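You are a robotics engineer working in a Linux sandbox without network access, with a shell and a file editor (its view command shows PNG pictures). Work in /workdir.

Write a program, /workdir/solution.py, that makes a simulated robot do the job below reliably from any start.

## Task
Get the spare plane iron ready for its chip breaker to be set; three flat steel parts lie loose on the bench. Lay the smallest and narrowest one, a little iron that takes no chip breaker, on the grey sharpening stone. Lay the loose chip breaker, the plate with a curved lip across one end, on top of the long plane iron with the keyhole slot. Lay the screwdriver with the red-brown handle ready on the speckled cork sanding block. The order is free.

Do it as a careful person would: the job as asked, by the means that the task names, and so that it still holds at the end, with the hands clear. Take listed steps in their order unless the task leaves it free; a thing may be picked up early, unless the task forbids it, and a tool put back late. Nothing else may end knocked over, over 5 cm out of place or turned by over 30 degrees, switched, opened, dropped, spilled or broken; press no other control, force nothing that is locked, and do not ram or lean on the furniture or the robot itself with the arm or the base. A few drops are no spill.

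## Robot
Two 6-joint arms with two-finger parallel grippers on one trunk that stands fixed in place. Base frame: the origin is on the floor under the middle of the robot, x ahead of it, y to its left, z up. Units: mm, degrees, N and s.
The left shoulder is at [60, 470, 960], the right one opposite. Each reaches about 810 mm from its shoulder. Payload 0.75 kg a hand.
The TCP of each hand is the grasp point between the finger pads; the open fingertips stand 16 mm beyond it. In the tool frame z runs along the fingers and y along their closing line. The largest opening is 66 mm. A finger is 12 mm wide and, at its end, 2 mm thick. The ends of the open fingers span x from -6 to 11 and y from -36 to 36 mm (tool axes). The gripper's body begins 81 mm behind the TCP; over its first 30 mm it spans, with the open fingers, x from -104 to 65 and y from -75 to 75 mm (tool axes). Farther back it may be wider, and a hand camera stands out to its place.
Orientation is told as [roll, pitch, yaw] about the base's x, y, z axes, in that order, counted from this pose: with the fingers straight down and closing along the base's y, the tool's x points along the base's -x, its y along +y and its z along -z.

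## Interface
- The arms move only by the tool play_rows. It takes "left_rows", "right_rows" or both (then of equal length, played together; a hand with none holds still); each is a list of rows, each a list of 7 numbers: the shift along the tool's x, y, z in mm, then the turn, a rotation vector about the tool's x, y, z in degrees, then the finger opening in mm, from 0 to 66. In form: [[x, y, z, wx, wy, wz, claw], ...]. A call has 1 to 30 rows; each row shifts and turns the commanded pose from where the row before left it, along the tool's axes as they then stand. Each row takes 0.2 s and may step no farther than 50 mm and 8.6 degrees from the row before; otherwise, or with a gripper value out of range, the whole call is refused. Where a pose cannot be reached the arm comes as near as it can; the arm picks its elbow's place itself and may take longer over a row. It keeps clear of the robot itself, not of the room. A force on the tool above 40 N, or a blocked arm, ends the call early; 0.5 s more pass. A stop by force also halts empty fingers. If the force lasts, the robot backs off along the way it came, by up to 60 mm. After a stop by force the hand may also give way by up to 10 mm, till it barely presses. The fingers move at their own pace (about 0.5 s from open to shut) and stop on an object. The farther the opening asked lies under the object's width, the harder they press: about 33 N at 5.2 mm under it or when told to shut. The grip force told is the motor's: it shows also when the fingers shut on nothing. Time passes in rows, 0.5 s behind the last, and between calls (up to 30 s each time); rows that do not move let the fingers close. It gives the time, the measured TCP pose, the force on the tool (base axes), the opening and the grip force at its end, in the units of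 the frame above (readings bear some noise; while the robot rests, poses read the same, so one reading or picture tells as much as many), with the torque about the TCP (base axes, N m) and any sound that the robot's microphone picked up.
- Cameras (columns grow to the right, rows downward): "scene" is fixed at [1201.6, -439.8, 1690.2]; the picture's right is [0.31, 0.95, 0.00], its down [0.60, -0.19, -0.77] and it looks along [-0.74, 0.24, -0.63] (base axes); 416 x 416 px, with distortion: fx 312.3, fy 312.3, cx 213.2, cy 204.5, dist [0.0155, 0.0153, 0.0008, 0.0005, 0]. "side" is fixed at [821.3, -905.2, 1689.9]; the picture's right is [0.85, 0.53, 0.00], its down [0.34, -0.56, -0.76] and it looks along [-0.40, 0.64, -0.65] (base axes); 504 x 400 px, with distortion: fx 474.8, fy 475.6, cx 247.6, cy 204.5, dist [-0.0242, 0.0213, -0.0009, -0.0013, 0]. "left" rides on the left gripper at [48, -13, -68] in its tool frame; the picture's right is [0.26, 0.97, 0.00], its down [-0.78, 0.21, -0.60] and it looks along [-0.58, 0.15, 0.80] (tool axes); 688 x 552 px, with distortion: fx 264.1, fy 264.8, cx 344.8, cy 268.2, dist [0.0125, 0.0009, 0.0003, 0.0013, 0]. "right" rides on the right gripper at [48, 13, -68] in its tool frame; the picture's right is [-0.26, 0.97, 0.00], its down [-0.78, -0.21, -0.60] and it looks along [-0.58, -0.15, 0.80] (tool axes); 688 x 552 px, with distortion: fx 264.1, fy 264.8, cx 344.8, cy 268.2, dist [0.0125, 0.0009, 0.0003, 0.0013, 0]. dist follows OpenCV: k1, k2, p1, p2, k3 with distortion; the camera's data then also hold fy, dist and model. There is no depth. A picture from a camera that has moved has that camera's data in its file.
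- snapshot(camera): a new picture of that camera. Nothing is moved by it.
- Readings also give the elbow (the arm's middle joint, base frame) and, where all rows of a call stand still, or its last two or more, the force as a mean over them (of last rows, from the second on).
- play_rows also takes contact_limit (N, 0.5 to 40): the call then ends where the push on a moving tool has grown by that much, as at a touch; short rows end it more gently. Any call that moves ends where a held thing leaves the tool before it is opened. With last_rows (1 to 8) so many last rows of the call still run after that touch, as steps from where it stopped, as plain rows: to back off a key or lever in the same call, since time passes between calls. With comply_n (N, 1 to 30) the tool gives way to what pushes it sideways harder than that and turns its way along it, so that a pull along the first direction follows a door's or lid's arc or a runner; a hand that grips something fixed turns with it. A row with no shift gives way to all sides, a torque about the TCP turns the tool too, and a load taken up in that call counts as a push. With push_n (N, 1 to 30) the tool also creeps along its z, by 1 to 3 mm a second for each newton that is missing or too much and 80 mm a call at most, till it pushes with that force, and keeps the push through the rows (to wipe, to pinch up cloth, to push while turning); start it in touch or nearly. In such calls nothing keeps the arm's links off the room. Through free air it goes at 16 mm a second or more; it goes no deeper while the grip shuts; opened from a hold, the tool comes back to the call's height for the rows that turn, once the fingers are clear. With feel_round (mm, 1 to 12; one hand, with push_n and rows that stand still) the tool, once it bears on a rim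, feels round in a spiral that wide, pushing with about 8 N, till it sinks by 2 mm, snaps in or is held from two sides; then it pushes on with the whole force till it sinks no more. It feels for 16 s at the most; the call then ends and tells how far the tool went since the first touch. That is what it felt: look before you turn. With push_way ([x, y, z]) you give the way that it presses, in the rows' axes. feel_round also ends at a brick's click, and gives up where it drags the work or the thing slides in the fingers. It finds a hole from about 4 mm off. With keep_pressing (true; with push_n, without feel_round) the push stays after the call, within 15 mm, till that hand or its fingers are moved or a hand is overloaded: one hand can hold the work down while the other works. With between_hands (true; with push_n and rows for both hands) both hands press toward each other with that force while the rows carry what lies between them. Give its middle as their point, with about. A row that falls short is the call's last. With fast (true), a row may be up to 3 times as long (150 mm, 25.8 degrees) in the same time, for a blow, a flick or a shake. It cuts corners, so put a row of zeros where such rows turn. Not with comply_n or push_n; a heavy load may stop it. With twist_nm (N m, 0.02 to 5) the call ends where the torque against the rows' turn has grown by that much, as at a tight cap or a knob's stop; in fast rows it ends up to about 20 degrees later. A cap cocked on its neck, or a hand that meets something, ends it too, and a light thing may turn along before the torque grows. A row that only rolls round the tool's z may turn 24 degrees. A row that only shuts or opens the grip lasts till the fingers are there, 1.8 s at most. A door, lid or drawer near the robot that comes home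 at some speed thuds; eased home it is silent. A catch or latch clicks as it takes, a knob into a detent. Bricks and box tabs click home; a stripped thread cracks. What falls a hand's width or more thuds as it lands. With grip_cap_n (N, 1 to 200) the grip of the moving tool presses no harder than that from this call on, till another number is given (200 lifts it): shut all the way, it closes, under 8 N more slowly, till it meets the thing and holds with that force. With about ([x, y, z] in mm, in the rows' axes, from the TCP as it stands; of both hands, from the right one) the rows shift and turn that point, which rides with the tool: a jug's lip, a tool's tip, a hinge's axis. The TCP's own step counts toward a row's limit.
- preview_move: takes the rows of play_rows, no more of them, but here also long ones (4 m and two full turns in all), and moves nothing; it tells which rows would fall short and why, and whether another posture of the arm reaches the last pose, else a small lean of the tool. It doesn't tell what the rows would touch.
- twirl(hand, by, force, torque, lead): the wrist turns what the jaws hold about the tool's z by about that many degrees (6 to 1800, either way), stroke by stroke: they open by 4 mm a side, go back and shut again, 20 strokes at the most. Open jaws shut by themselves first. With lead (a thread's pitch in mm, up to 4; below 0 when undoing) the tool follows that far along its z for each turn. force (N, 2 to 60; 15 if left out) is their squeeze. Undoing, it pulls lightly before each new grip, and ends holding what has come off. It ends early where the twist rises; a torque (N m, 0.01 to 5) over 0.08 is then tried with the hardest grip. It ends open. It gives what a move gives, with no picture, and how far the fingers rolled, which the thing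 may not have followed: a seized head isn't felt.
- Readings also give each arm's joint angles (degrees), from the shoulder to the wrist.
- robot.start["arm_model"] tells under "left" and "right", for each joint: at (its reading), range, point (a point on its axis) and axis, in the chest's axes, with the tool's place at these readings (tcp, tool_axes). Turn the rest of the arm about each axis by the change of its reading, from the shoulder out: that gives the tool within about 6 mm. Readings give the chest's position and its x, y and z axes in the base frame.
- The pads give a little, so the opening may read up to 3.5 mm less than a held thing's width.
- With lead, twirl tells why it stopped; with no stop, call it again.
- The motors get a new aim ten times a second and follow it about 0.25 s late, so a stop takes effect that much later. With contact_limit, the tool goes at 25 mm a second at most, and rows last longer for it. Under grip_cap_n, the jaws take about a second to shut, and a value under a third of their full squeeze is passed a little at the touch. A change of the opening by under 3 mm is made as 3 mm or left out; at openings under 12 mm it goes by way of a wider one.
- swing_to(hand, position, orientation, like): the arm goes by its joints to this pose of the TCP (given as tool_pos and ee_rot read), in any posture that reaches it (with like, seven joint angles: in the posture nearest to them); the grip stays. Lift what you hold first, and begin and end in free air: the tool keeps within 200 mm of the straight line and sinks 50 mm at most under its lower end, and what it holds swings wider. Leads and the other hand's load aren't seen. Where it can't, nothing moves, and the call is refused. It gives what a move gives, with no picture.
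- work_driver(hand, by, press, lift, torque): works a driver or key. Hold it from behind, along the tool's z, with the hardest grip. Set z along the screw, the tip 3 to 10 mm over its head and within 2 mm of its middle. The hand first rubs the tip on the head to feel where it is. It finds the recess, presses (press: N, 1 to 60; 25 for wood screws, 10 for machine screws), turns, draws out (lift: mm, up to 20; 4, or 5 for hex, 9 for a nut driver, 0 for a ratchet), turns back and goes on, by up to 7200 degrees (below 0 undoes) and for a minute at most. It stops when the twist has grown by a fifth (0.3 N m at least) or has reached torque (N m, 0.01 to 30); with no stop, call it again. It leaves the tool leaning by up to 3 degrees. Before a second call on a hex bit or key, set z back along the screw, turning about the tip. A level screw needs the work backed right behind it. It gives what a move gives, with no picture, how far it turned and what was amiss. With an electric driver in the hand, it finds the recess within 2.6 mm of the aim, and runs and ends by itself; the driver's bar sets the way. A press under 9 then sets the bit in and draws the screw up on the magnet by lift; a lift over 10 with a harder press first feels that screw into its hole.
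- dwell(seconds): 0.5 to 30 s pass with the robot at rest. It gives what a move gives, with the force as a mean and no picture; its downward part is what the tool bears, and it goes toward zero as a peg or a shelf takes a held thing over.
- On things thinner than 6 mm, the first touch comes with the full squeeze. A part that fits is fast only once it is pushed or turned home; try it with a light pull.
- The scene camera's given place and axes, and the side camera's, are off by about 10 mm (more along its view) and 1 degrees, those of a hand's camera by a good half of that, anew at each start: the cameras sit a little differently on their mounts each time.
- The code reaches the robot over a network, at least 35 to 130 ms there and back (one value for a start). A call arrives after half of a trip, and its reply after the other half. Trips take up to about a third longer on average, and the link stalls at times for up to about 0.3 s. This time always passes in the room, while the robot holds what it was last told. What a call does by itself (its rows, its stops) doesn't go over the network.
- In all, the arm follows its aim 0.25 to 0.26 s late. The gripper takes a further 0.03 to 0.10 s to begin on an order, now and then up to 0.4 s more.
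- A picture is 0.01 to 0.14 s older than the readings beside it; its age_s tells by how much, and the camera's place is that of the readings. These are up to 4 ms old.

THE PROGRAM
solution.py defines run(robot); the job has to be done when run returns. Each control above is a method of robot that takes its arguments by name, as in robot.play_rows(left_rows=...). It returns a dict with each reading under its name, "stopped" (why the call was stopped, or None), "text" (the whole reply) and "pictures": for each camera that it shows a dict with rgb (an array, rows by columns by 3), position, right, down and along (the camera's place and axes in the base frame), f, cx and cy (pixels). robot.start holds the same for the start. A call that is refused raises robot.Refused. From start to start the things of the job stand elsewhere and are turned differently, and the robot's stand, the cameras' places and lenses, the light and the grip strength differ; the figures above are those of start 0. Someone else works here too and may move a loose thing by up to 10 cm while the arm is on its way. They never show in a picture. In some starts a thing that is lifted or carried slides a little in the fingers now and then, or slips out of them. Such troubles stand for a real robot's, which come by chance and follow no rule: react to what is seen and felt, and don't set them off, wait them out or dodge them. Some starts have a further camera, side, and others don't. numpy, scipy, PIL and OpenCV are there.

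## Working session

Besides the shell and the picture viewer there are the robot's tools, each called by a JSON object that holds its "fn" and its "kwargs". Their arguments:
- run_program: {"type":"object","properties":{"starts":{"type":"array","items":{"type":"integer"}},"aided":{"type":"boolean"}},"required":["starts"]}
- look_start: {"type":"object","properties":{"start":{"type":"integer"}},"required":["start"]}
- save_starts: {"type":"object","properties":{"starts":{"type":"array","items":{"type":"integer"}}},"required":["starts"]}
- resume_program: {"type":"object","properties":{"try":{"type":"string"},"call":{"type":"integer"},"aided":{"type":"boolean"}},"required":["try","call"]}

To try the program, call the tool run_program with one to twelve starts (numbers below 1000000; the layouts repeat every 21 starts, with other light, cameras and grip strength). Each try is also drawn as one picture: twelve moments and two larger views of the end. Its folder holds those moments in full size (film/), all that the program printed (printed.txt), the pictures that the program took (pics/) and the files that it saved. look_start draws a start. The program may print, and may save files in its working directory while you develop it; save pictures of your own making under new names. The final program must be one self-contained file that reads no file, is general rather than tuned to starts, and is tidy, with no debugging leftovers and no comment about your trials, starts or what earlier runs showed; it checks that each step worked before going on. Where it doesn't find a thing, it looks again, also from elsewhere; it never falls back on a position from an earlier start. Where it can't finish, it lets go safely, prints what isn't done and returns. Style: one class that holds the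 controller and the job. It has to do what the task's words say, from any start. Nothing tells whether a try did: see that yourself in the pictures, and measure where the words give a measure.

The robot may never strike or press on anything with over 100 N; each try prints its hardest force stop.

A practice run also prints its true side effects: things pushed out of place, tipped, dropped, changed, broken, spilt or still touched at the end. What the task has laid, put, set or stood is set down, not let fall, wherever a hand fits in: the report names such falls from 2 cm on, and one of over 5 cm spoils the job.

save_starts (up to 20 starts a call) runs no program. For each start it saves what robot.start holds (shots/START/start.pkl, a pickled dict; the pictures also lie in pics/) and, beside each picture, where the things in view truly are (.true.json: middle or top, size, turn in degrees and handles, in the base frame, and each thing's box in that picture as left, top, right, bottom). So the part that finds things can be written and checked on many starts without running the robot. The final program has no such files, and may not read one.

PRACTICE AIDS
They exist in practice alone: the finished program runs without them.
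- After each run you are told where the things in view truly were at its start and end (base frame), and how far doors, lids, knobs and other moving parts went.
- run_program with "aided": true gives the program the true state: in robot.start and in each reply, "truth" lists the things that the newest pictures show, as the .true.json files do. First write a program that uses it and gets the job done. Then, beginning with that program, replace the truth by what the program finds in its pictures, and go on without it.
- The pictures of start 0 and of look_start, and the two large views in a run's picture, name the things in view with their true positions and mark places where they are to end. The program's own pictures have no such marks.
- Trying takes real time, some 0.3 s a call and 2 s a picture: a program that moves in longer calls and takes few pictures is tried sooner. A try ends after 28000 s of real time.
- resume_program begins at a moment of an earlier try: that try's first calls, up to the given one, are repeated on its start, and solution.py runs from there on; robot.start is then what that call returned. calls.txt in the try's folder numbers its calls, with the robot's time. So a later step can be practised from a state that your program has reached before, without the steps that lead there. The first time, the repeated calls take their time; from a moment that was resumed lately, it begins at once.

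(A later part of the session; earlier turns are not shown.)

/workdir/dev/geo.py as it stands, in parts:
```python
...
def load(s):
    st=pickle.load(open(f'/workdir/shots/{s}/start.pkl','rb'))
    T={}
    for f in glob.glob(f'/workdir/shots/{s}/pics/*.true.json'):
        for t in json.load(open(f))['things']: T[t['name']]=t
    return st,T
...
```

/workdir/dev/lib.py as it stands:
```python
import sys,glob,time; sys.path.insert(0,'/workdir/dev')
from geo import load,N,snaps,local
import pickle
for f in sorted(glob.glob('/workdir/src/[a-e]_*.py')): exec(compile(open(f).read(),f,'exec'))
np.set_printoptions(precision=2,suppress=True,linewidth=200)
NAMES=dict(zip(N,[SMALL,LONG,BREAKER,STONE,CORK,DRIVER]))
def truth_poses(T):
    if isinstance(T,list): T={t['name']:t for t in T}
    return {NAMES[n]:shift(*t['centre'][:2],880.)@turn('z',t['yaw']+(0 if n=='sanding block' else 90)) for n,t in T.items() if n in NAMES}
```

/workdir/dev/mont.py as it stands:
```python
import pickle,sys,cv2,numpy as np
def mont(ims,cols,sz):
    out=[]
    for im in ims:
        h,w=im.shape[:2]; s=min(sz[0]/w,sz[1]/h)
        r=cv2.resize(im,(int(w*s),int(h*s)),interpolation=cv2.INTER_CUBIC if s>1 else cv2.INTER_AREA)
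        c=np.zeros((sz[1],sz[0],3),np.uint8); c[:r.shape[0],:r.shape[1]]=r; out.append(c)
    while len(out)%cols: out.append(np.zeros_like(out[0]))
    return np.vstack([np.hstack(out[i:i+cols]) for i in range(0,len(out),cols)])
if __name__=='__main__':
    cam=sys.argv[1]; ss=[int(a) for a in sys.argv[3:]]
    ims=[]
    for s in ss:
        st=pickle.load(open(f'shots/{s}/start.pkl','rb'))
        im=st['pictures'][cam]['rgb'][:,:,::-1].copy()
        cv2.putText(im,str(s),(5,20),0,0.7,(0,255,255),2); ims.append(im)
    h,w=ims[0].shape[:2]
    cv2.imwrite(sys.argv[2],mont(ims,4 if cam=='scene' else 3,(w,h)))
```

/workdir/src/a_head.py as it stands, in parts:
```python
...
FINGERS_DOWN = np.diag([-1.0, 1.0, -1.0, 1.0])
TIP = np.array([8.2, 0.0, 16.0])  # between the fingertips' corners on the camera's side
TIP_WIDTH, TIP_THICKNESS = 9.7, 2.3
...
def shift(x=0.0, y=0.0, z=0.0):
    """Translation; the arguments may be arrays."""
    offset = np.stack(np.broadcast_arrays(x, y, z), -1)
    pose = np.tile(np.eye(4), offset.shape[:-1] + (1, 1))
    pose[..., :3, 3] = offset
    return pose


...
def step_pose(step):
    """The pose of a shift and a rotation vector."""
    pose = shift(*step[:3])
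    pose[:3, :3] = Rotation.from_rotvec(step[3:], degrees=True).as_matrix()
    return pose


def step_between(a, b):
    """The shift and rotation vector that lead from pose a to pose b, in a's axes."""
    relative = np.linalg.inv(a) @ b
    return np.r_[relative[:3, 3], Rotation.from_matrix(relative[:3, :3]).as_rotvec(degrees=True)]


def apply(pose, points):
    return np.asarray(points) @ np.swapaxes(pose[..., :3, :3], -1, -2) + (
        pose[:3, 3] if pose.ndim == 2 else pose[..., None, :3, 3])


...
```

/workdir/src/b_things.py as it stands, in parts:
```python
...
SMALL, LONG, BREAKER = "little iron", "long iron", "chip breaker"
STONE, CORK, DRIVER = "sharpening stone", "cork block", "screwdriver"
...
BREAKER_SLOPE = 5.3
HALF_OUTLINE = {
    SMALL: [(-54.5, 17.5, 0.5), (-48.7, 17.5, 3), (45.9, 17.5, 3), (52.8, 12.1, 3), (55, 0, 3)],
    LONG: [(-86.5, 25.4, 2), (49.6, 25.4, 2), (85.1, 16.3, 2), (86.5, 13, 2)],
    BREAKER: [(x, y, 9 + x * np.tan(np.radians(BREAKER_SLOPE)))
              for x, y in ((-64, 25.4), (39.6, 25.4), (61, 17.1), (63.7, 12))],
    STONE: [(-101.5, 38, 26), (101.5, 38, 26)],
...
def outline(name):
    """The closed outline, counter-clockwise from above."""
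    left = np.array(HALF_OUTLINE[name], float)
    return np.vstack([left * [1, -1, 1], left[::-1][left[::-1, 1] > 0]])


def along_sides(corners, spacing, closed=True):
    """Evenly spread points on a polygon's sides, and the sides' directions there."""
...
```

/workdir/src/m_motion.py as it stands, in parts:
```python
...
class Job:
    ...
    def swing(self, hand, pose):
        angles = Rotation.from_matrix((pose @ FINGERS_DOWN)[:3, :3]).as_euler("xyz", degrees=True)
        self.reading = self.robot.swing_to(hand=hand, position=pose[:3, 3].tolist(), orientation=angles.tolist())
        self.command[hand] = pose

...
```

{"fn": "run_program", "kwargs": {"starts": [0,2,8,9,12,15], "aided": true}}

```text
start 0: the program ran to its end; ended at 75 s after 52 calls; force stops 0; side effects: none; picture: runs/007_start0/film.png
truly, at the start (base frame, mm): block plane iron middle [514.0, -26.0, 881.0], turned -71.0 degrees; diamond sharpening stone middle [540.0, -220.0, 893.0], turned 90.0 degrees; spare chip breaker middle [440.0, 123.0, 888.0], turned 0.0 degrees; spare iron middle [504.0, -82.0, 883.0], turned -63.0 degrees; chip breaker screwdriver middle [651.0, 264.0, 890.0], turned 88.0 degrees; sanding block middle [538.0, 89.0, 895.0], turned -171.0 degrees; spare chip breaker screw middle [440.0, 142.0, 883.0], turned to 179.9 degrees (shut 0.0, open 180.0); smoothing plane lever cap middle [505.0, -535.0, 939.0], turned -8.0 degrees; smoothing plane chip breaker middle [505.0, -533.0, 932.0], turned -8.0 degrees; poplar batten middle [549.0, -636.0, 884.0], turned -7.0 degrees; smoothing plane iron middle [508.0, -509.0, 950.0], turned -8.0 degrees; smoothing plane cam lever middle [512.0, -488.0, 988.0], turned to -0.0 degrees (shut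 0.0, open 95.0); smoothing plane middle [507.0, -516.0, 942.0], turned -8.0 degrees; smoothing plane depth wheel middle [510.0, -496.0, 914.0], turned to 60.0 degrees (shut -120.0, open 240.0); smoothing plane lateral lever middle [515.0, -465.0, 985.0], turned to 0.0 degrees (shut -24.0, open 24.0); jack plane lever cap middle [605.0, -511.0, 939.0], turned -9.0 degrees
truly, at the end (base frame, mm): block plane iron middle [514.0, -26.0, 881.0], turned -71.0 degrees; diamond sharpening stone middle [540.0, -220.0, 893.0], turned 90.0 degrees; spare chip breaker middle [440.0, 123.0, 888.0], turned 0.0 degrees; spare iron middle [504.0, -82.0, 883.0], turned -63.0 degrees; chip breaker screwdriver middle [651.0, 264.0, 890.0], turned 88.0 degrees; sanding block middle [538.0, 89.0, 895.0], turned -171.0 degrees; smoothing plane lateral lever middle [515.0, -465.0, 985.0], turned to 0.0 degrees (shut -24.0, open 24.0); smoothing plane cam lever middle [512.0, -488.0, 988.0], turned to -0.0 degrees (shut 0.0, open 95.0); smoothing plane iron middle [508.0, -509.0, 950.0], turned -8.0 degrees; smoothing plane lever cap middle [505.0, -535.0, 939.0], turned -8.0 degrees; smoothing plane middle [507.0, -516.0, 942.0], turned -8.0 degrees; smoothing plane depth wheel middle [510.0, -496.0, 914.0], turned to 60.0 degrees (shut -120.0, open 240.0); smoothing plane chip breaker middle [505.0, -533.0, 932.0], turned -8.0 degrees; jack plane cam lever middle [613.0, -465.0, 988.0], turned to -0.0 degrees (shut 0.0, open 95.0); jack plane lateral lever middle [616.0, -442.0, 986.0], turned to 0.0 degrees (shut -24.0, open 24.0); beeswax block middle [560.0, 400.0, 891.0], turned 70.0 degrees
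truly, parts that move: spare chip breaker screw turns from 0 (shut) to 180 (open) degrees: 179.9 at the start, 179.9 to 179.9 on the way, 179.9 at the end; smoothing plane cam lever turns from 0 (shut) to 95 (open) degrees: -0 at the start, -0 to -0 on the way, -0 at the end; smoothing plane depth wheel turns from -120 (shut) to 240 (open) degrees: 60 at the start, 60 to 60 on the way, 60 at the end; smoothing plane lateral lever turns from -24 (shut) to 24 (open) degrees: 0 at the start, 0 to 0 on the way, 0 at the end; jack plane lateral lever turns from -24 (shut) to 24 (open) degrees: 0 at the start, 0 to 0 on the way, 0 at the end; jack plane cam lever turns from 0 (shut) to 95 (open) degrees: -0 at the start, -0 to -0 on the way, -0 at the end; short jack plane cam lever turns from 0 (shut) to 95 (open) degrees: -0 at the start, -0 to -0 on the way, -0 at the end; short jack plane lateral lever turns from -24 (shut) to 24 (open) degrees: 0 at the start, 0 to 0 on the way, 0 at the end

start 2: the program ran to its end; ended at 84 s after 53 calls; force stops 0; side effects: none; picture: runs/007_start2/film.png
truly, at the start (base frame, mm): block plane iron middle [507.0, 119.0, 881.0], turned -2.0 degrees; diamond sharpening stone middle [511.0, -216.0, 893.0], turned -84.0 degrees; spare chip breaker middle [440.0, 123.0, 888.0], turned 0.0 degrees; spare iron middle [504.0, -82.0, 881.0], turned -63.0 degrees; chip breaker screwdriver middle [447.0, 284.0, 890.0], turned -179.0 degrees; sanding block middle [617.0, 125.0, 895.0], turned 168.0 degrees; spare chip breaker screw middle [440.0, 142.0, 883.0], turned to 179.9 degrees (shut 0.0, open 180.0); beeswax block middle [560.0, 400.0, 891.0], turned 70.0 degrees; smoothing plane lateral lever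 middle [515.0, -465.0, 985.0], turned to 0.0 degrees (shut -24.0, open 24.0)
truly, at the end (base frame, mm): block plane iron middle [506.0, 185.0, 881.0], turned -3.0 degrees; diamond sharpening stone middle [511.0, -216.0, 893.0], turned -84.0 degrees; spare chip breaker middle [440.0, 123.0, 888.0], turned 0.0 degrees; spare iron middle [504.0, -82.0, 881.0], turned -63.0 degrees; chip breaker screwdriver middle [447.0, 284.0, 890.0], turned -179.0 degrees; sanding block middle [617.0, 125.0, 895.0], turned 168.0 degrees; smoothing plane lateral lever middle [515.0, -465.0, 985.0], turned to 0.0 degrees (shut -24.0, open 24.0); smoothing plane cam lever middle [512.0, -488.0, 988.0], turned to -0.0 degrees (shut 0.0, open 95.0); smoothing plane iron middle [508.0, -509.0, 950.0], turned -8.0 degrees; smoothing plane lever cap middle [505.0, -535.0, 939.0], turned -8.0 degrees; smoothing plane middle [507.0, -516.0, 942.0], turned -8.0 degrees; smoothing plane depth wheel middle [510.0, -496.0, 914.0], turned to 60.0 degrees (shut -120.0, open 240.0); smoothing plane chip breaker middle [505.0, -533.0, 932.0], turned -8.0 degrees; jack plane cam lever middle [613.0, -465.0, 988.0], turned to -0.0 degrees (shut 0.0, open 95.0); jack plane iron middle [609.0, -485.0, 950.0], turned -9.0 degrees; beeswax block middle [560.0, 400.0, 891.0], turned 70.0 degrees
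truly, parts that move: spare chip breaker screw turns from 0 (shut) to 180 (open) degrees: 179.9 at the start, 179.9 to 179.9 on the way, 179.9 at the end; smoothing plane lateral lever turns from -24 (shut) to 24 (open) degrees: 0 at the start, 0 to 0 on the way, 0 at the end; smoothing plane cam lever turns from 0 (shut) to 95 (open) degrees: -0 at the start, -0 to -0 on the way, -0 at the end; smoothing plane depth wheel turns from -120 (shut) to 240 (open) degrees: 60 at the start, 60 to 60 on the way, 60 at the end; jack plane depth wheel turns from -120 (shut) to 240 (open) degrees: 60 at the start, 60 to 60 on the way, 60 at the end; short jack plane cam lever turns from 0 (shut) to 95 (open) degrees: -0 at the start, -0 to -0 on the way, -0 at the end; short jack plane lateral lever turns from -24 (shut) to 24 (open) degrees: 0 at the start, 0 to 0 on the way, 0 at the end; jack plane lateral lever turns from -24 (shut) to 24 (open) degrees: 0 at the start, 0 to 0 on the way, 0 at the end

start 8: the program ran to its end; ended at 76 s after 52 calls; force stops 0; side effects: none; picture: runs/007_start8/film.png
truly, at the start (base frame, mm): block plane iron middle [401.0, -7.0, 881.0], turned 112.0 degrees; diamond sharpening stone middle [507.0, -146.0, 893.0], turned 89.0 degrees; spare chip breaker middle [390.0, 173.0, 888.0], turned 0.0 degrees; spare iron middle [454.0, -32.0, 883.0], turned -63.0 degrees; chip breaker screwdriver middle [352.0, 358.0, 890.0], turned 0.0 degrees; sanding block middle [542.0, 239.0, 895.0], turned 46.0 degrees; spare chip breaker screw middle [390.0, 192.0, 883.0], turned to 179.9 degrees (shut 0.0, open 180.0); beeswax block middle [510.0, 450.0, 891.0], turned 70.0 degrees; smoothing plane lateral lever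 middle [465.0, -415.0, 985.0], turned to 0.0 degrees (shut -24.0, open 24.0); short jack plane cam lever middle [756.0, 304.0, 985.0], turned to -0.0 degrees (shut 0.0, open 95.0); short jack plane lateral lever middle [757.0, 327.0, 983.0], turned to 0.0 degrees (shut -24.0, open 24.0); short jack plane iron middle [755.0, 285.0, 946.0], turned -2.0 degrees; short jack plane lever cap middle [754.0, 259.0, 935.0], turned -2.0 degrees; short jack plane chip breaker middle [754.0, 261.0, 927.0], turned -2.0 degrees; smoothing plane cam lever middle [462.0, -438.0, 988.0], turned to -0.0 degrees (shut 0.0, open 95.0); short jack plane middle [755.0, 281.0, 943.0], turned -2.0 degrees
truly, at the end (base frame, mm): block plane iron middle [401.0, -7.0, 881.0], turned 112.0 degrees; diamond sharpening stone middle [507.0, -146.0, 893.0], turned 89.0 degrees; spare chip breaker middle [390.0, 173.0, 888.0], turned 0.0 degrees; spare iron middle [454.0, -32.0, 883.0], turned -63.0 degrees; chip breaker screwdriver middle [352.0, 358.0, 890.0], turned 0.0 degrees; sanding block middle [542.0, 239.0, 895.0], turned 46.0 degrees; smoothing plane cam lever middle [462.0, -438.0, 988.0], turned to -0.0 degrees (shut 0.0, open 95.0); smoothing plane lateral lever middle [465.0, -415.0, 985.0], turned to 0.0 degrees (shut -24.0, open 24.0); smoothing plane iron middle [458.0, -459.0, 950.0], turned -8.0 degrees; smoothing plane lever cap middle [455.0, -485.0, 939.0], turned -8.0 degrees; smoothing plane chip breaker middle [455.0, -483.0, 932.0], turned -8.0 degrees; smoothing plane middle [457.0, -466.0, 942.0], turned -8.0 degrees; smoothing plane depth wheel middle [460.0, -446.0, 914.0], turned to 60.0 degrees (shut -120.0, open 240.0); jack plane cam lever middle [563.0,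 -415.0, 988.0], turned to -0.0 degrees (shut 0.0, open 95.0); jack plane lateral lever middle [566.0, -392.0, 986.0], turned to 0.0 degrees (shut -24.0, open 24.0); jack plane iron middle [559.0, -435.0, 950.0], turned -9.0 degrees
truly, parts that move: spare chip breaker screw turns from 0 (shut) to 180 (open) degrees: 179.9 at the start, 179.9 to 179.9 on the way, 179.9 at the end; smoothing plane lateral lever turns from -24 (shut) to 24 (open) degrees: 0 at the start, 0 to 0 on the way, 0 at the end; short jack plane cam lever turns from 0 (shut) to 95 (open) degrees: -0 at the start, -0 to -0 on the way, -0 at the end; short jack plane lateral lever turns from -24 (shut) to 24 (open) degrees: 0 at the start, 0 to 0 on the way, 0 at the end; smoothing plane cam lever turns from 0 (shut) to 95 (open) degrees: -0 at the start, -0 to -0 on the way, -0 at the end; jack plane lateral lever turns from -24 (shut) to 24 (open) degrees: 0 at the start, 0 to 0 on the way, 0 at the end; jack plane cam lever turns from 0 (shut) to 95 (open) degrees: -0 at the start, -0 to -0 on the way, -0 at the end; smoothing plane depth wheel turns from -120 (shut) to 240 (open) degrees: 60 at the start, 60 to 60 on the way, 60 at the end

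start 9: the program ran to its end; ended at 80 s after 53 calls; force stops 0; side effects: none; picture: runs/007_start9/film.png
truly, at the start (base frame, mm): block plane iron middle [511.0, 39.0, 881.0], turned -117.0 degrees; diamond sharpening stone middle [609.0, -159.0, 893.0], turned -87.0 degrees; spare chip breaker middle [490.0, 173.0, 888.0], turned 0.0 degrees; spare iron middle [554.0, -32.0, 881.0], turned -63.0 degrees; chip breaker screwdriver middle [487.0, 450.0, 890.0], turned 165.0 degrees; sanding block middle [650.0, 238.0, 895.0], turned 17.0 degrees; spare chip breaker screw middle [490.0, 192.0, 883.0], turned to 179.9 degrees (shut 0.0, open 180.0); beeswax block middle [610.0, 450.0, 891.0], turned 70.0 degrees
truly, at the end (base frame, mm): block plane iron middle [511.0, 39.0, 881.0], turned -117.0 degrees; diamond sharpening stone middle [609.0, -159.0, 893.0], turned -87.0 degrees; spare chip breaker middle [490.0, 173.0, 888.0], turned 0.0 degrees; spare iron middle [554.0, -32.0, 881.0], turned -63.0 degrees; chip breaker screwdriver middle [487.0, 450.0, 890.0], turned 165.0 degrees; sanding block middle [650.0, 238.0, 895.0], turned 17.0 degrees; smoothing plane cam lever middle [562.0, -438.0, 988.0], turned to -0.0 degrees (shut 0.0, open 95.0); smoothing plane iron middle [558.0, -459.0, 950.0], turned -8.0 degrees; smoothing plane lever cap middle [555.0, -485.0, 939.0], turned -8.0 degrees; smoothing plane chip breaker middle [555.0, -483.0, 932.0], turned -8.0 degrees; smoothing plane middle [557.0, -466.0, 942.0], turned -8.0 degrees; smoothing plane depth wheel middle [560.0, -446.0, 914.0], turned to 60.0 degrees (shut -120.0, open 240.0); jack plane cam lever middle [663.0, -415.0, 988.0], turned to -0.0 degrees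 (shut 0.0, open 95.0); jack plane iron middle [659.0, -435.0, 950.0], turned -9.0 degrees; beeswax block middle [610.0, 450.0, 891.0], turned 70.0 degrees; jack plane lever cap middle [655.0, -461.0, 939.0], turned -9.0 degrees
truly, parts that move: spare chip breaker screw turns from 0 (shut) to 180 (open) degrees: 179.9 at the start, 179.9 to 179.9 on the way, 179.9 at the end; smoothing plane lateral lever turns from -24 (shut) to 24 (open) degrees: 0 at the start, 0 to 0 on the way, 0 at the end; smoothing plane cam lever turns from 0 (shut) to 95 (open) degrees: -0 at the start, -0 to -0 on the way, -0 at the end; jack plane cam lever turns from 0 (shut) to 95 (open) degrees: -0 at the start, -0 to -0 on the way, -0 at the end; smoothing plane depth wheel turns from -120 (shut) to 240 (open) degrees: 60 at the start, 60 to 60 on the way, 60 at the end; jack plane depth wheel turns from -120 (shut) to 240 (open) degrees: 60 at the start, 60 to 60 on the way, 60 at the end; jack plane lateral lever turns from -24 (shut) to 24 (open) degrees: 0 at the start, 0 to 0 on the way, 0 at the end; short jack plane cam lever turns from 0 (shut) to 95 (open) degrees: -0 at the start, -0 to -0 on the way, -0 at the end

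start 12: the program ran to its end; ended at 67 s after 51 calls; force stops 0; side effects: none; picture: runs/007_start12/film.png
truly, at the start (base frame, mm): block plane iron middle [604.0, -53.0, 881.0], turned -63.0 degrees; diamond sharpening stone middle [629.0, -251.0, 893.0], turned 89.0 degrees; spare chip breaker middle [490.0, 73.0, 888.0], turned 0.0 degrees; spare iron middle [554.0, -132.0, 881.0], turned -63.0 degrees; chip breaker screwdriver middle [465.0, 333.0, 890.0], turned 124.0 degrees; sanding block middle [679.0, 155.0, 895.0], turned 7.0 degrees; spare chip breaker screw middle [490.0, 92.0, 883.0], turned to 179.9 degrees (shut 0.0, open 180.0); beeswax block middle [610.0, 350.0, 891.0], turned 70.0 degrees
truly, at the end (base frame, mm): block plane iron middle [604.0, -53.0, 881.0], turned -63.0 degrees; diamond sharpening stone middle [629.0, -251.0, 893.0], turned 89.0 degrees; spare chip breaker middle [490.0, 73.0, 888.0], turned 0.0 degrees; spare iron middle [554.0, -132.0, 881.0], turned -63.0 degrees; chip breaker screwdriver middle [465.0, 333.0, 890.0], turned 124.0 degrees; sanding block middle [679.0, 155.0, 895.0], turned 7.0 degrees; smoothing plane cam lever middle [562.0, -538.0, 988.0], turned to -0.0 degrees (shut 0.0, open 95.0); smoothing plane iron middle [558.0, -559.0, 950.0], turned -8.0 degrees; smoothing plane depth wheel middle [560.0, -546.0, 914.0], turned to 60.0 degrees (shut -120.0, open 240.0); smoothing plane middle [557.0, -566.0, 942.0], turned -8.0 degrees; smoothing plane lever cap middle [555.0, -585.0, 939.0], turned -8.0 degrees; smoothing plane chip breaker middle [555.0, -583.0, 932.0], turned -8.0 degrees; beeswax block middle [610.0, 350.0, 891.0], turned 70.0 degrees; jack plane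 cam lever middle [663.0, -515.0, 988.0], turned to -0.0 degrees (shut 0.0, open 95.0); jack plane iron middle [659.0, -535.0, 950.0], turned -9.0 degrees; jack plane lever cap middle [655.0, -561.0, 939.0], turned -9.0 degrees
truly, parts that move: spare chip breaker screw turns from 0 (shut) to 180 (open) degrees: 179.9 at the start, 179.9 to 179.9 on the way, 179.9 at the end; smoothing plane lateral lever turns from -24 (shut) to 24 (open) degrees: 0 at the start, 0 to 0 on the way, 0 at the end; smoothing plane cam lever turns from 0 (shut) to 95 (open) degrees: -0 at the start, -0 to -0 on the way, -0 at the end; short jack plane cam lever turns from 0 (shut) to 95 (open) degrees: -0 at the start, -0 to -0 on the way, -0 at the end; short jack plane lateral lever turns from -24 (shut) to 24 (open) degrees: 0 at the start, 0 to 0 on the way, 0 at the end; smoothing plane depth wheel turns from -120 (shut) to 240 (open) degrees: 60 at the start, 60 to 60 on the way, 60 at the end; jack plane lateral lever turns from -24 (shut) to 24 (open) degrees: 0 at the start, 0 to 0 on the way, 0 at the end; jack plane cam lever turns from 0 (shut) to 95 (open) degrees: -0 at the start, -0 to -0 on the way, -0 at the end

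start 15: the program ran to its end; ended at 81 s after 53 calls; force stops 0; side effects: none; picture: runs/007_start15/film.png
truly, at the start (base frame, mm): block plane iron middle [453.0, -7.0, 881.0], turned -118.0 degrees; diamond sharpening stone middle [500.0, -233.0, 893.0], turned 88.0 degrees; spare chip breaker middle [440.0, 123.0, 888.0], turned 0.0 degrees; spare iron middle [504.0, -82.0, 881.0], turned -63.0 degrees; chip breaker screwdriver middle [456.0, 312.0, 890.0], turned -82.0 degrees; sanding block middle [589.0, 49.0, 895.0], turned -10.0 degrees; spare chip breaker screw middle [440.0, 142.0, 883.0], turned to 179.9 degrees (shut 0.0, open 180.0); smoothing plane lateral lever middle [515.0, -465.0, 985.0], turned to 0.0 degrees (shut -24.0, open 24.0); beeswax block middle [560.0, 400.0, 891.0], turned 70.0 degrees; smoothing plane cam lever middle [512.0, -488.0, 988.0], turned to -0.0 degrees (shut 0.0, open 95.0); smoothing plane depth wheel middle [510.0, -496.0, 914.0], turned to 60.0 degrees (shut -120.0, open 240.0); smoothing plane iron middle [508.0, -509.0, 950.0], turned -8.0 degrees; smoothing plane middle [507.0, -516.0, 942.0], turned -8.0 degrees; smoothing plane lever cap middle [505.0, -535.0, 939.0], turned -8.0 degrees; smoothing plane chip breaker middle [505.0, -533.0, 932.0], turned -8.0 degrees
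truly, at the end (base frame, mm): block plane iron middle [453.0, -7.0, 881.0], turned -118.0 degrees; diamond sharpening stone middle [500.0, -233.0, 893.0], turned 88.0 degrees; spare chip breaker middle [440.0, 123.0, 888.0], turned 0.0 degrees; spare iron middle [504.0, -82.0, 881.0], turned -63.0 degrees; chip breaker screwdriver middle [456.0, 312.0, 890.0], turned -82.0 degrees; sanding block middle [589.0, 49.0, 895.0], turned -10.0 degrees; smoothing plane cam lever middle [512.0, -488.0, 988.0], turned to -0.0 degrees (shut 0.0, open 95.0); smoothing plane iron middle [508.0, -509.0, 950.0], turned -8.0 degrees; smoothing plane lever cap middle [505.0, -535.0, 939.0], turned -8.0 degrees; smoothing plane middle [507.0, -516.0, 942.0], turned -8.0 degrees; smoothing plane depth wheel middle [510.0, -496.0, 914.0], turned to 60.0 degrees (shut -120.0, open 240.0); smoothing plane chip breaker middle [505.0, -533.0, 932.0], turned -8.0 degrees; jack plane cam lever middle [613.0, -465.0, 988.0], turned to -0.0 degrees (shut 0.0, open 95.0); beeswax block middle [560.0, 400.0, 891.0], turned 70.0 degrees; jack plane iron middle [609.0, -485.0, 950.0], turned -9.0 degrees; jack plane lever cap middle [605.0, -511.0, 939.0], turned -9.0 degrees
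truly, parts that move: spare chip breaker screw turns from 0 (shut) to 180 (open) degrees: 179.9 at the start, 179.9 to 179.9 on the way, 179.9 at the end; smoothing plane lateral lever turns from -24 (shut) to 24 (open) degrees: 0 at the start, 0 to 0 on the way, 0 at the end; smoothing plane cam lever turns from 0 (shut) to 95 (open) degrees: -0 at the start, -0 to -0 on the way, -0 at the end; smoothing plane depth wheel turns from -120 (shut) to 240 (open) degrees: 60 at the start, 60 to 60 on the way, 60 at the end; short jack plane cam lever turns from 0 (shut) to 95 (open) degrees: -0 at the start, -0 to -0 on the way, -0 at the end; short jack plane lateral lever turns from -24 (shut) to 24 (open) degrees: 0 at the start, 0 to 0 on the way, 0 at the end; jack plane lateral lever turns from -24 (shut) to 24 (open) degrees: 0 at the start, 0 to 0 on the way, 0 at the end; jack plane cam lever turns from 0 (shut) to 95 (open) degrees: -0 at the start, -0 to -0 on the way, -0 at the end
```

```bash
cd /workdir/dev; cat > st.py <<'E'
from lib import *
rows={}
for f in sorted(glob.glob('/workdir/runs/%s_*/log.pkl'%sys.argv[1])):
    L=pickle.load(open(f,'rb'))
    for m in L['moves']:
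        T=m['T']; d=m['tool'][:3,3]+m['tool'][:3,:3]@TIP-T[:3,3]-T[:3,:3]@TIP; y=T[:3,1]; a=np.cross(y,[0,0,1])
        e=np.r_[d@a,d@y,d[2],np.degrees(np.arcsin(m['tool'][2,1])),np.linalg.norm(m['F'])]
        rows.setdefault((m['tag'],m['i']),[]).append(e)
    print(m['h'],m['lead'].ravel())
for k,v in rows.items(): v=np.array(v); print(k,len(v),'rms',np.sqrt((v**2).mean(0)),'max',abs(v).max(0))
E
python st.py 007; python - <<'E'
from lib import *
from mont import mont
ims=[]
for s in (0,2,8,9):
    L=pickle.load(open(f'/workdir/runs/007_start{s}/log.pkl','rb'))
    ims+=[v['pic']['rgb'][:,:,::-1] for v in L['views'][:4]]
cv2.imwrite('/workdir/tmp/f.png',mont(ims,4,(480,385)))
E
```

```text
left [-0.29 -1.53 -0.92 -0.12  0.03  0.01  0.45 -0.55 -0.66  0.33  0.2   0.45]
left [-0.11 -1.46 -1.09 -0.18 -0.16 -0.06  0.15 -0.26 -0.08  0.09  0.32  0.01]
left [-0.27 -1.22 -1.44 -0.02 -0.25 -0.01  0.46  0.   -0.45  0.12  0.49  0.27]
left [-0.09 -2.1  -0.9  -0.05 -0.37 -0.25  0.12 -0.58  0.48  0.22  0.27  0.13]
left [-0.07 -1.28 -1.13 -0.26 -0.01  0.12  0.56  0.11 -0.47  0.09  0.41  0.29]
left [-0.12 -1.46 -0.43 -0.13  0.2  -0.15  0.5  -0.16 -0.83  0.41 -0.07  0.37]
('s1', 0) 12 rms [ 1.73  1.69  2.93  0.4  24.12] max [ 2.58  3.01  5.69  0.68 27.78]
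('park', 0) 38 rms [ 3.6   1.33  4.7   0.32 10.4 ] max [ 7.2   3.47  8.4   0.79 16.39]
('far', 0) 54 rms [ 1.07  1.3   4.96  0.33 20.3 ] max [ 2.23  3.15 16.38  0.66 32.81]
('high', 0) 36 rms [ 1.79  1.85  4.84  0.39 12.23] max [ 4.93  4.93 12.31  1.18 31.09]
('low', 0) 18 rms [ 1.3   1.18  1.73  0.31 15.79] max [ 2.76  2.94  3.77  0.89 26.94]
('low', 1) 18 rms [ 0.89  1.14  2.56  0.35 16.19] max [ 2.17  3.02  8.23  0.79 26.64]
('low', 2) 18 rms [ 0.94  0.79  2.18  0.2  15.73] max [ 2.4   1.71  4.82  0.45 26.08]
('low', 3) 18 rms [ 1.02  1.1   1.8   0.21 14.47] max [ 2.11  2.06  4.41  0.46 27.73]
```

View /workdir/tmp/f.png

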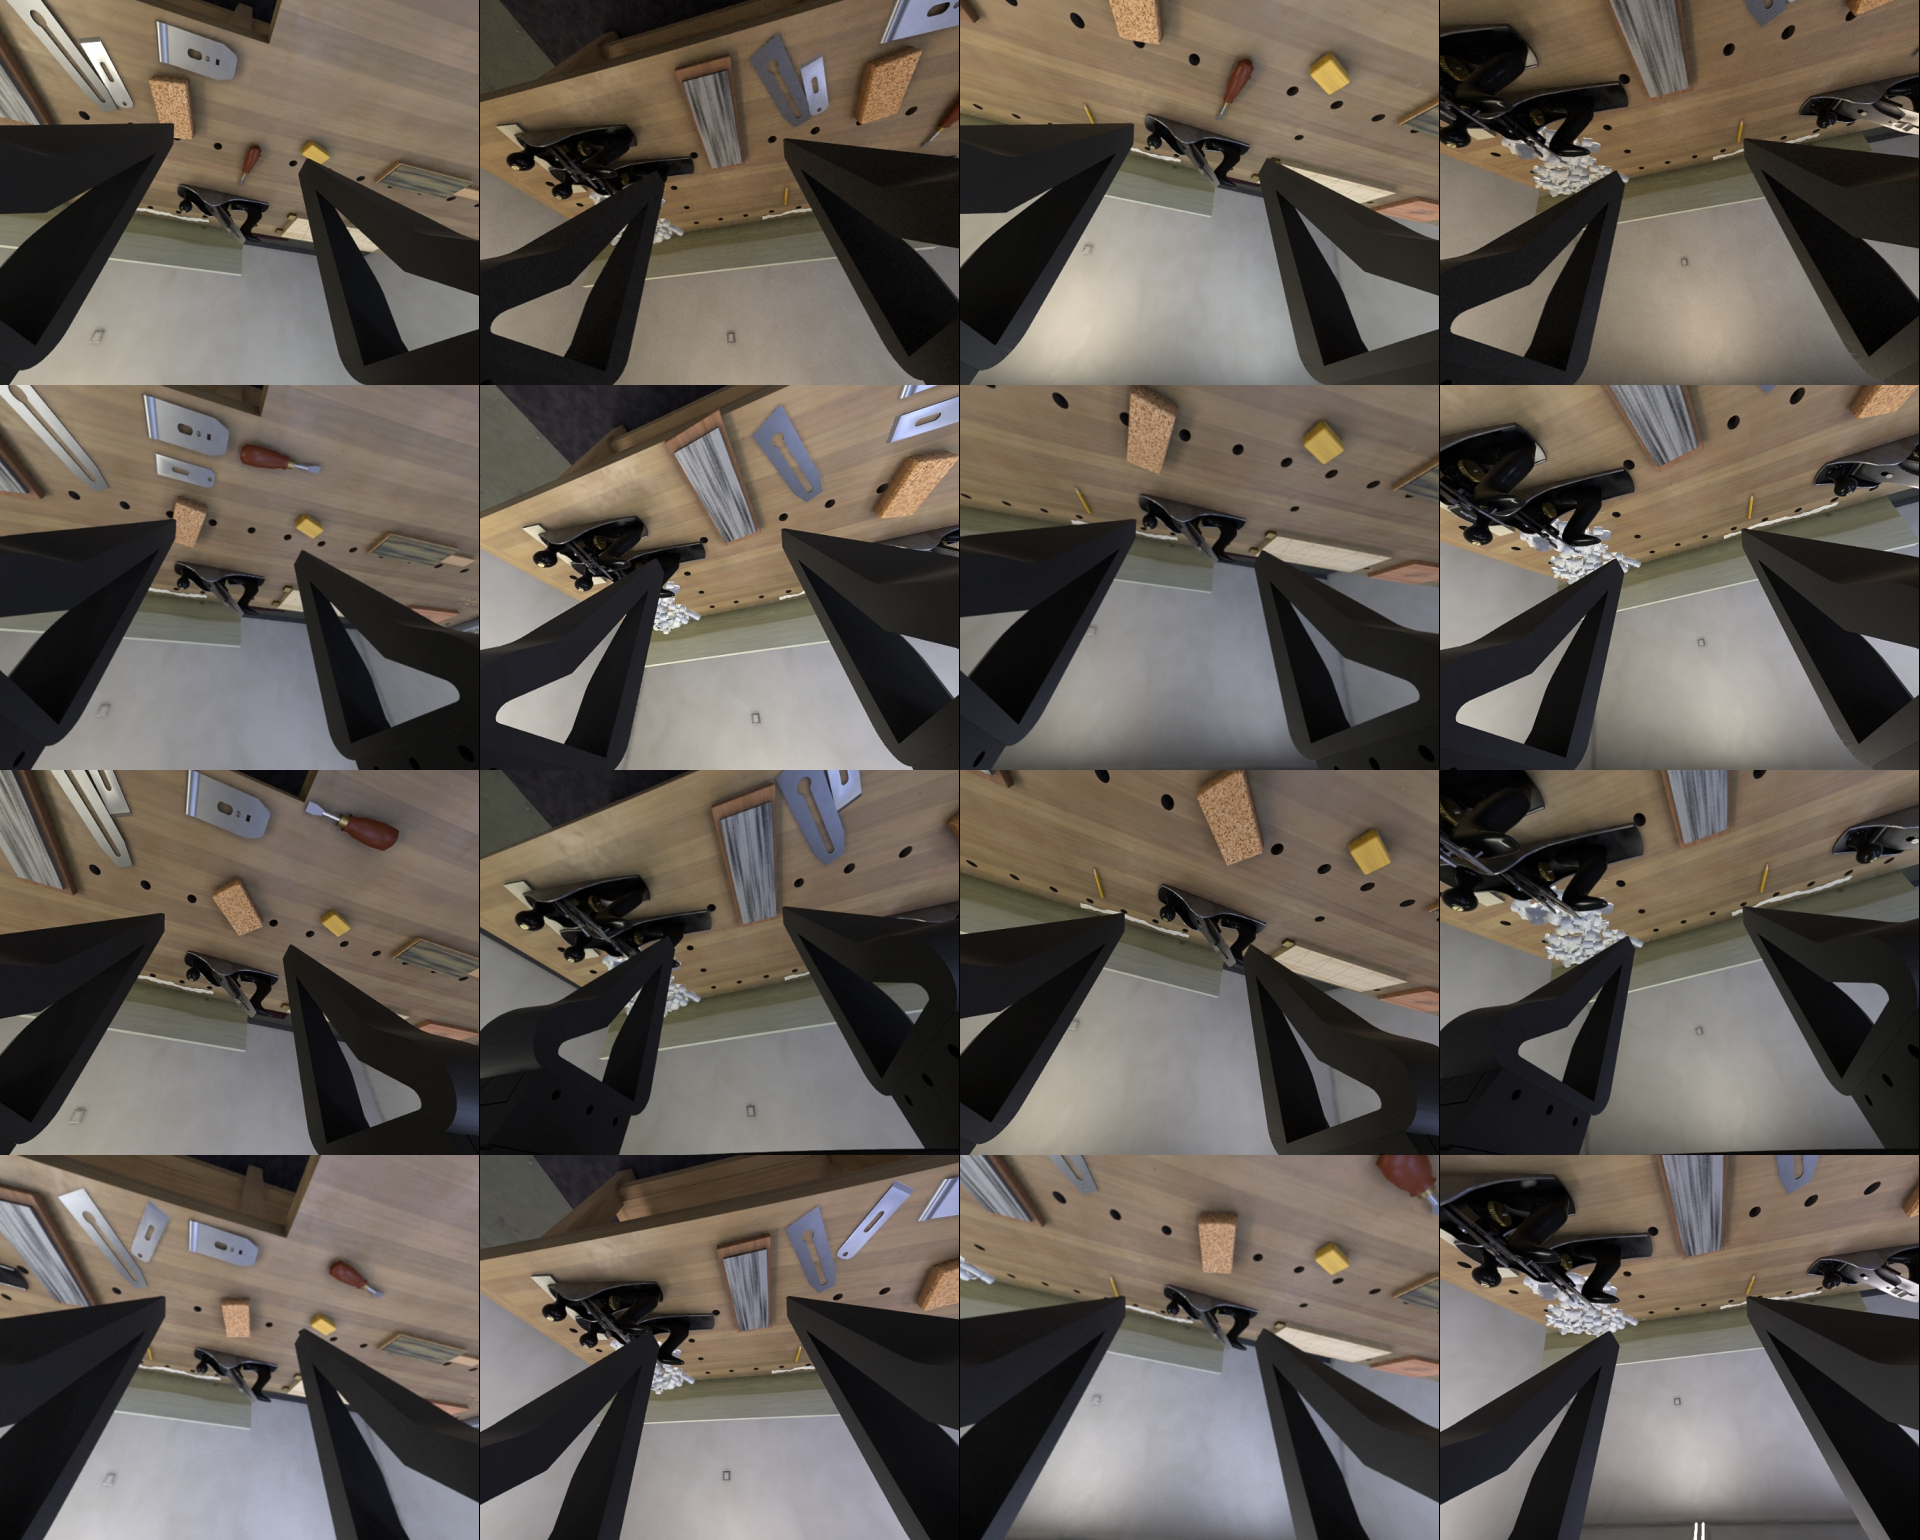

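```bash
cd /workdir/src; cat > d_vision.py <<'E'

# ---------------------------------------------------------------- seeing

def arc(x, radius, start, end, z):
    angles = np.radians(np.linspace(start, end, 7))
    return [(x + radius * np.cos(a), radius * np.sin(a), z) for a in angles]


def slot(x0, x1, radius, z):
    return arc(x1, radius, 90, -90, z) + arc(x0, radius, -90, -270, z)


def on_breaker(points):
    return [(x, y, 9 + x * np.tan(np.radians(BREAKER_SLOPE))) for x, y, _ in points]


# Holes run clockwise, so that the material is always on an edge's left.
HOLES = {
    SMALL: [slot(-18.9, 2.7, 4.4, 3), arc(45.7, 4.0, 360, 51, 3)],
    LONG: [arc(63.9, 5.3, 90, -90, 2) + arc(-52.8, 9.2, -35, -325, 2)],
    BREAKER: [on_breaker(slot(-9.0, 2.5, 5.6, 0)),
              on_breaker([(31.2, 3.6, 0), (36.2, 3.6, 0), (36.2, -3.6, 0), (31.2, -3.6, 0)])],
}


def edge_model(name):
    """Points on a thing's edges, and the edges' directions there."""
    loops = [along_sides(outline(name), 3.0)] + [along_sides(hole, 2.8) for hole in HOLES.get(name, [])]
    points, directions = (np.vstack(column) for column in zip(*loops))
    if name == DRIVER:
        keep = (np.abs(directions[:, 0]) > 0.5) | (np.abs(points[:, 0]) > 70)
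        points, directions = points[keep], directions[keep]
    return points, directions


EDGES = {name: edge_model(name) for name in HALF_OUTLINE}


def edges_seen(name, camera):
    """The thing's edges for a camera at this place in its frame: the round screwdriver shows its silhouette."""
    points, directions = EDGES[name]
    if name != DRIVER:
        return points, directions
    angle = np.arctan2(camera[1], camera[2] - 11) * (points[:, 0] > -55)
    radius = points[:, 1] * np.where(points[:, 0] > -11, np.hypot(np.cos(angle), 0.82 * np.sin(angle)), 1)
    return (np.c_[points[:, 0], radius * np.cos(angle), points[:, 2] - radius * np.sin(angle)],
            np.c_[directions[:, 0], directions[:, 1] * np.cos(angle), directions[:, 2] - directions[:, 1] * np.sin(angle)])


def finger_edges(opening):
    """Points on the fingertips' silhouettes in the tool frame, and the edges' directions there."""
    lines = []
    for side in (-1, 1):
        inner = opening / 2 - 0.27
        outer_corner = np.array([TIP[0], inner + TIP_THICKNESS, TIP[2]])
        near_corner, far_corner = np.array([TIP[0], inner, TIP[2]]), np.array([TIP[0] - TIP_WIDTH, inner, TIP[2]])
        outer_way, inner_way = np.array([0.22, 0.40, -1]), np.array([-0.34, 0.09, -1])
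        for line in ((outer_corner + 30 * outer_way, outer_corner + outer_way),
                     (near_corner - [1, 0, 0], far_corner + [1, 0, 0]),
                     (far_corner + inner_way, far_corner + 22 * inner_way)):
            lines.append(along_sides((np.array(line) * [1, side, 1])[::-side], 1.2, closed=False))
    return tuple(np.vstack(column) for column in zip(*lines))


def finger_hulls(opening):
    corners = np.array([(9.5, -1.5, 17.5), (9.5, 4, 17.5), (-3, -1.5, 17.5), (-22, 3, -40), (20, 0, -30),
                        (28, 28, -34), (32, 42, -48), (-10, 42, -48)])
    return [(corners + [0, opening / 2, 0]) * [1, side, 1] for side in (-1, 1)]


def project(view, points):
    """Pixel positions of points in the base frame; far outside for what is behind the camera."""
    local = (points - view["camera"][:3, 3]) @ view["camera"][:3, :3]
    ahead = local[..., 2] > 0.15 * np.linalg.norm(local, axis=-1)
    x, y = (np.where(ahead, local[..., i] / np.maximum(local[..., 2], 1e-6), 6.0) for i in (0, 1))
    k1, k2, p1, p2, k3 = view["dist"]
    r2 = np.minimum(x * x + y * y, 4.0)
    gain = 1 + r2 * (k1 + r2 * (k2 + r2 * k3))
    return np.stack([view["cx"] + view["f"] * (x * gain + 2 * p1 * x * y + p2 * (r2 + 2 * x * x)),
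                     view["cy"] + view["fy"] * (y * gain + 2 * p2 * x * y + p1 * (r2 + 2 * y * y))], -1)


def project_edges(view, pose, points, directions):
    """Pixel positions of edge points, and the unit normals that point away from the material."""
    pixels = project(view, apply(pose, points))
    way = project(view, apply(pose, points + 0.1 * directions)) - pixels
    return pixels, way[:, ::-1] * [-1, 1] / (np.linalg.norm(way, axis=1, keepdims=True) + 1e-9)


def sample(image, pixels, order=1):
    return map_coordinates(image, [pixels[..., 1], pixels[..., 0]], order=order, mode="nearest")


def colour_channels(rgb):
    """Brightness, warmth and redness as logarithms, whose steps don't depend on exposure or colour cast."""
    rgb = cv2.GaussianBlur(rgb.astype(np.float32), (0, 0), 0.8) + 10
    return np.log([rgb.mean(2), rgb[..., 0] / rgb[..., 2], rgb[..., 0] / rgb[..., 1]])


def hide(view, points, margin):
    """Mark what lies behind the convex hull of these points as not to be looked at."""
    hull = cv2.convexHull(np.rint(project(view, points)).astype(np.int32))
    cv2.fillConvexPoly(view["free"], hull, 0)
    cv2.polylines(view["free"], [hull], True, 0, 2 * margin)


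def edge_strength(name, brightness, warmth, redness):
    """How much a step in the three channels, taken outward, looks like this thing's edge."""
    if name == "finger":
        return brightness
    if name == STONE:
        return 1.4 * warmth
    if name == CORK:
        return np.hypot(0.7 * np.minimum(brightness, 0), 2 * np.minimum(redness, 0))
    if name == DRIVER:
        return np.sqrt(0.3 * brightness ** 2 + warmth ** 2 + 3 * np.minimum(redness, 0) ** 2)
    return np.hypot(0.7 * brightness, 1.4 * np.maximum(warmth, 0))


def find_edges(view, name, pixels, normals, reach):
    """Search along the normals: the offset in pixels of each point's edge, and its strength."""
    offsets = np.arange(-reach - 1, reach + 1.1, 0.5)
    spread = np.linspace(-1, 1, 7 if name == CORK else 3) * (6 if name == CORK else 1.5)
    grid = (pixels[:, None, None] + offsets[:, None, None] * normals[:, None, None]
            + spread[:, None] * (normals[:, ::-1] * [1, -1])[:, None, None])
    profiles = np.array([sample(channel, grid).mean(-1) for channel in view["channels"]])
    strength = edge_strength(name, *(profiles[..., 2:] - profiles[..., :-2]))
    offsets = offsets[1:-1]
    peak = (strength[:, 1:-1] >= strength[:, :-2]) & (strength[:, 1:-1] >= strength[:, 2:])
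    merit = peak * np.sqrt(np.maximum(strength[:, 1:-1], 0)) * np.exp(-0.5 * (offsets[1:-1] / reach) ** 2)
    best, rows = merit.argmax(1) + 1, np.arange(len(pixels))
    before, at, after = (strength[rows, best + i] for i in (-1, 0, 1))
    refined = offsets[best] + np.clip(0.25 * (before - after) / (before - 2 * at + after - 1e-9), -0.25, 0.25)
    return refined, np.where(merit.max(1) > 0, at, 0)


def fit_edges(view, name, model, pose, sigma, reaches, prior=None):
    """Refine a pose so that the model's edges lie on the picture's. sigma tells how far it may lie from the prior
    pose, as a shift and a turn in its own axes. Gives the pose, which points are in sight and which fit."""
    prior = pose if prior is None else prior
    points, directions = model
    for reach in reaches:
        pixels, normals = project_edges(view, pose, points, directions)
        in_sight = sample(view["free"], pixels, 0) > 0
        offsets, strength = find_edges(view, name, pixels, normals, reach)
        usable = in_sight & (strength > 0.018)
        slopes = np.stack([((project(view, apply(pose @ nudge, points)) - pixels) * normals).sum(1) / 0.01
                           for nudge in NUDGES], 1)
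        stiffness = (0.8 * reach / np.asarray(sigma, float)) ** 2
        drift, step = step_between(prior, pose), np.zeros(6)
        for _ in range(6):
            weights = usable / (1 + ((offsets - slopes @ step) / (0.3 * reach)) ** 2) ** 2
            step = np.linalg.solve((slopes.T * weights) @ slopes + np.diag(stiffness),
                                   (slopes.T * weights) @ offsets - stiffness * drift)
        pose = pose @ step_pose(step)
    return pose, in_sight, usable & (np.abs(offsets - slopes @ step) < 0.6 * reach)


NUDGES = [step_pose(0.01 * unit) for unit in np.eye(6)]


def camera_pose(picture):
    pose = shift(*picture["position"])
    axes = np.array([picture["right"], picture["down"], picture["along"]]).T
    pose[:3, :3] = Rotation.from_matrix(axes).as_matrix()
    return pose


def make_view(picture, camera):
    view = {key: picture[key] for key in ("rgb", "f", "cx", "cy")}
    view.update(fy=picture.get("fy", picture["f"]), dist=picture.get("dist", [0.0] * 5), camera=camera,
                channels=colour_channels(picture["rgb"]), free=np.zeros(picture["rgb"].shape[:2], np.uint8))
    view["free"][4:-4, 4:-4] = 1
    return view


def calibrate_mount(picture, mount, opening):
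    """The camera's true pose in the tool frame, from the open fingertips in its picture, and the share that fits."""
    view, model = make_view(picture, mount), finger_edges(opening)
    normals = project_edges(view, np.eye(4), *model)[1]
    brightness = cv2.GaussianBlur(view["channels"][0], (0, 0), 2.5)
    offsets = np.array(list(itertools.product(np.arange(-16.5, 17, 1.5), repeat=3)))
    pixels = project(view, model[0][::3] + offsets[:, None])
    steps = sample(brightness, pixels + normals[::3], 0) - sample(brightness, pixels - normals[::3], 0)
    start = shift(*offsets[np.minimum(steps, 0.2).mean(1).argmax()])
    pose, _, fits = fit_edges(view, "finger", model, start, [6, 6, 6, 0.5, 0.5, 0.5], (6, 4, 2, 1.5))
    return np.linalg.inv(pose) @ mount, fits.mean()

E
cd ../dev; cat >> lib.py <<'E'
from mont import mont
def tool_of(r,h):
    p=shift(*r[h+'_tool_pos']); p[:3,:3]=Rotation.from_euler('xyz',r[h+'_ee_rot'],degrees=True).as_matrix(); return p@FINGERS_DOWN
def views_of(f):
    L=pickle.load(open(f,'rb')); st=L['start']; given={};true={};out=[]
    for v in L['views']:
        h=v['hand']
        if h not in given:
            given[h]=np.linalg.inv(tool_of(st,h))@camera_pose(st['pictures'][h]); true[h],q=calibrate_mount(v['pic'],given[h],v['w'])
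            v['cal']=(step_between(given[h],true[h]),q)
        tool=camera_pose(v['pic'])@np.linalg.inv(given[h]); w=make_view(v['pic'],tool@true[h]); w.update({k:x for k,x in v.items() if k!='tool'},tool=tool)
        for hull in finger_hulls(v['w']): hide(w,apply(tool,hull),3)
        out.append(w)
    return out
def overlay(v,items,mask=True):
    im=v['rgb'][:,:,::-1].copy()
    if mask: im[cv2.morphologyEx(v['free'],cv2.MORPH_GRADIENT,np.ones((2,2)))>0]=(255,0,255)
    for name,pose,ok in items:
        P=edges_seen(name,(np.linalg.inv(pose)@v['camera'])[:3,3])[0]
        for i,p in enumerate(project(v,apply(pose,P))):
            if abs(p).max()<2000: cv2.circle(im,(int(p[0]*4),int(p[1]*4)),4,(0,255,0) if ok is None or ok[i] else (0,0,255),-1,cv2.LINE_AA,2)
    return im
E
cat > t2.py <<'E'
from lib import *
ims=[]
for f in sorted(glob.glob('/workdir/runs/007*/log.pkl')):
    print(f)
    for k,v in enumerate(views_of(f)):
        if 'cal' in v: print('  cal',v['hand'],*v['cal'])
        items=[]
        for n,P in v['truth'].items():
            m=edges_seen(n,(np.linalg.inv(P)@v['camera'])[:3,3]); px=project(v,apply(P,m[0]))
            if (sample(v['free'],px,0)>0).mean()<.5 or np.linalg.norm(P[:3,3]-v['camera'][:3,3])>400: continue
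            Q,s,ok=fit_edges(v,n,m,P,[15,15,8,3,3,5],(24,16,10,6,3,2)); items.append((n,Q,ok))
            if ok.sum()/s.sum()>.75 and n in(SMALL,LONG,BREAKER) and 'survey1'!=v['tag']: print('  ',k,v['hand'][0],v['tag'][:12].ljust(12),n[:6],np.r_[Q[:3,3]-P[:3,3],Rotation.from_matrix(Q[:3,:3]@P[:3,:3].T).as_rotvec(degrees=True)].round(1),round(s.mean(),2),round(ok.sum()/s.sum(),2))
        if 't0/' in f: ims.append(overlay(v,items))
    if 't2/' in f: break
cv2.imwrite('/workdir/tmp/f.png',mont([ims[i] for i in(0,1,4,5,6,7,8,9,10,11,12,2)],3,(640,514)))
E
time python t2.py
```

```text
/workdir/runs/007_start0/log.pkl
  cal left [ -3.79 -14.67  -6.33  -0.01   0.01   0.07] 0.16
   0 l survey0      chip b [-11.   -7.8  -5.5   0.3  -0.5   0.7] 1.0 0.88
  cal right [-5.4   1.88  2.52  0.01 -0.01  0.02] 0.23
   4 r high little  little [ 4.3 -6.8  3.4  0.2  0.3 -2. ] 1.0 1.0
   4 r high little  long i [ 4.  -5.8  3.3  3.   0.9 -1.1] 0.89 0.97
   5 r low little i little [ 4.5 -6.7  2.6  0.2  0.1 -1.9] 1.0 0.99
   5 r low little i long i [ 3.3 -5.9  3.4  3.3  1.1 -1. ] 0.71 0.97
   9 r high long ir little [ 5.7 -6.   2.7  0.5  0.5 -1.5] 0.98 0.94
   9 r high long ir long i [ 4.6 -4.7  3.5  3.2  1.7 -1. ] 0.86 0.96
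/workdir/runs/007_start12/log.pkl
  cal left [-12.68  -3.45 -22.34   0.05  -0.01  -0.14] 0.19
  cal right [-18.56  -0.81 -20.21   0.02  -0.    -0.1 ] 0.25
/workdir/runs/007_start15/log.pkl
  cal left [ 3.98 15.92  0.99  0.02  0.06 -0.21] 0.22
   0 l survey0      chip b [-0.1  5.   6.7  1.6 -2.3 -2.1] 1.0 0.99
  cal right [-12.43  -4.71 -16.31  -0.    -0.     0.02] 0.17
   4 l high little  little [ 4.2  5.8 12.7 -0.1  0.1 -1.9] 0.99 1.0
   4 l high little  long i [ 6.1  1.7  9.4 -0.8 -1.  -0.9] 0.64 0.82
   9 r high long ir long i [ -6.7 -14.2  -0.1  -1.3  -2.6   2.4] 0.89 0.98
/workdir/runs/007_start2/log.pkl
  cal left [-11.9    6.14  -1.78  -0.01   0.01   0.04] 0.29
  cal right [ 0.59 18.05 -3.36  0.02 -0.05  0.11] 0.23
   9 r high long ir long i [ 6.1  0.6 20.   0.1 -0.   3. ] 0.87 0.98
real	0m3.506s
user	0m3.488s
sys	0m0.161s
```

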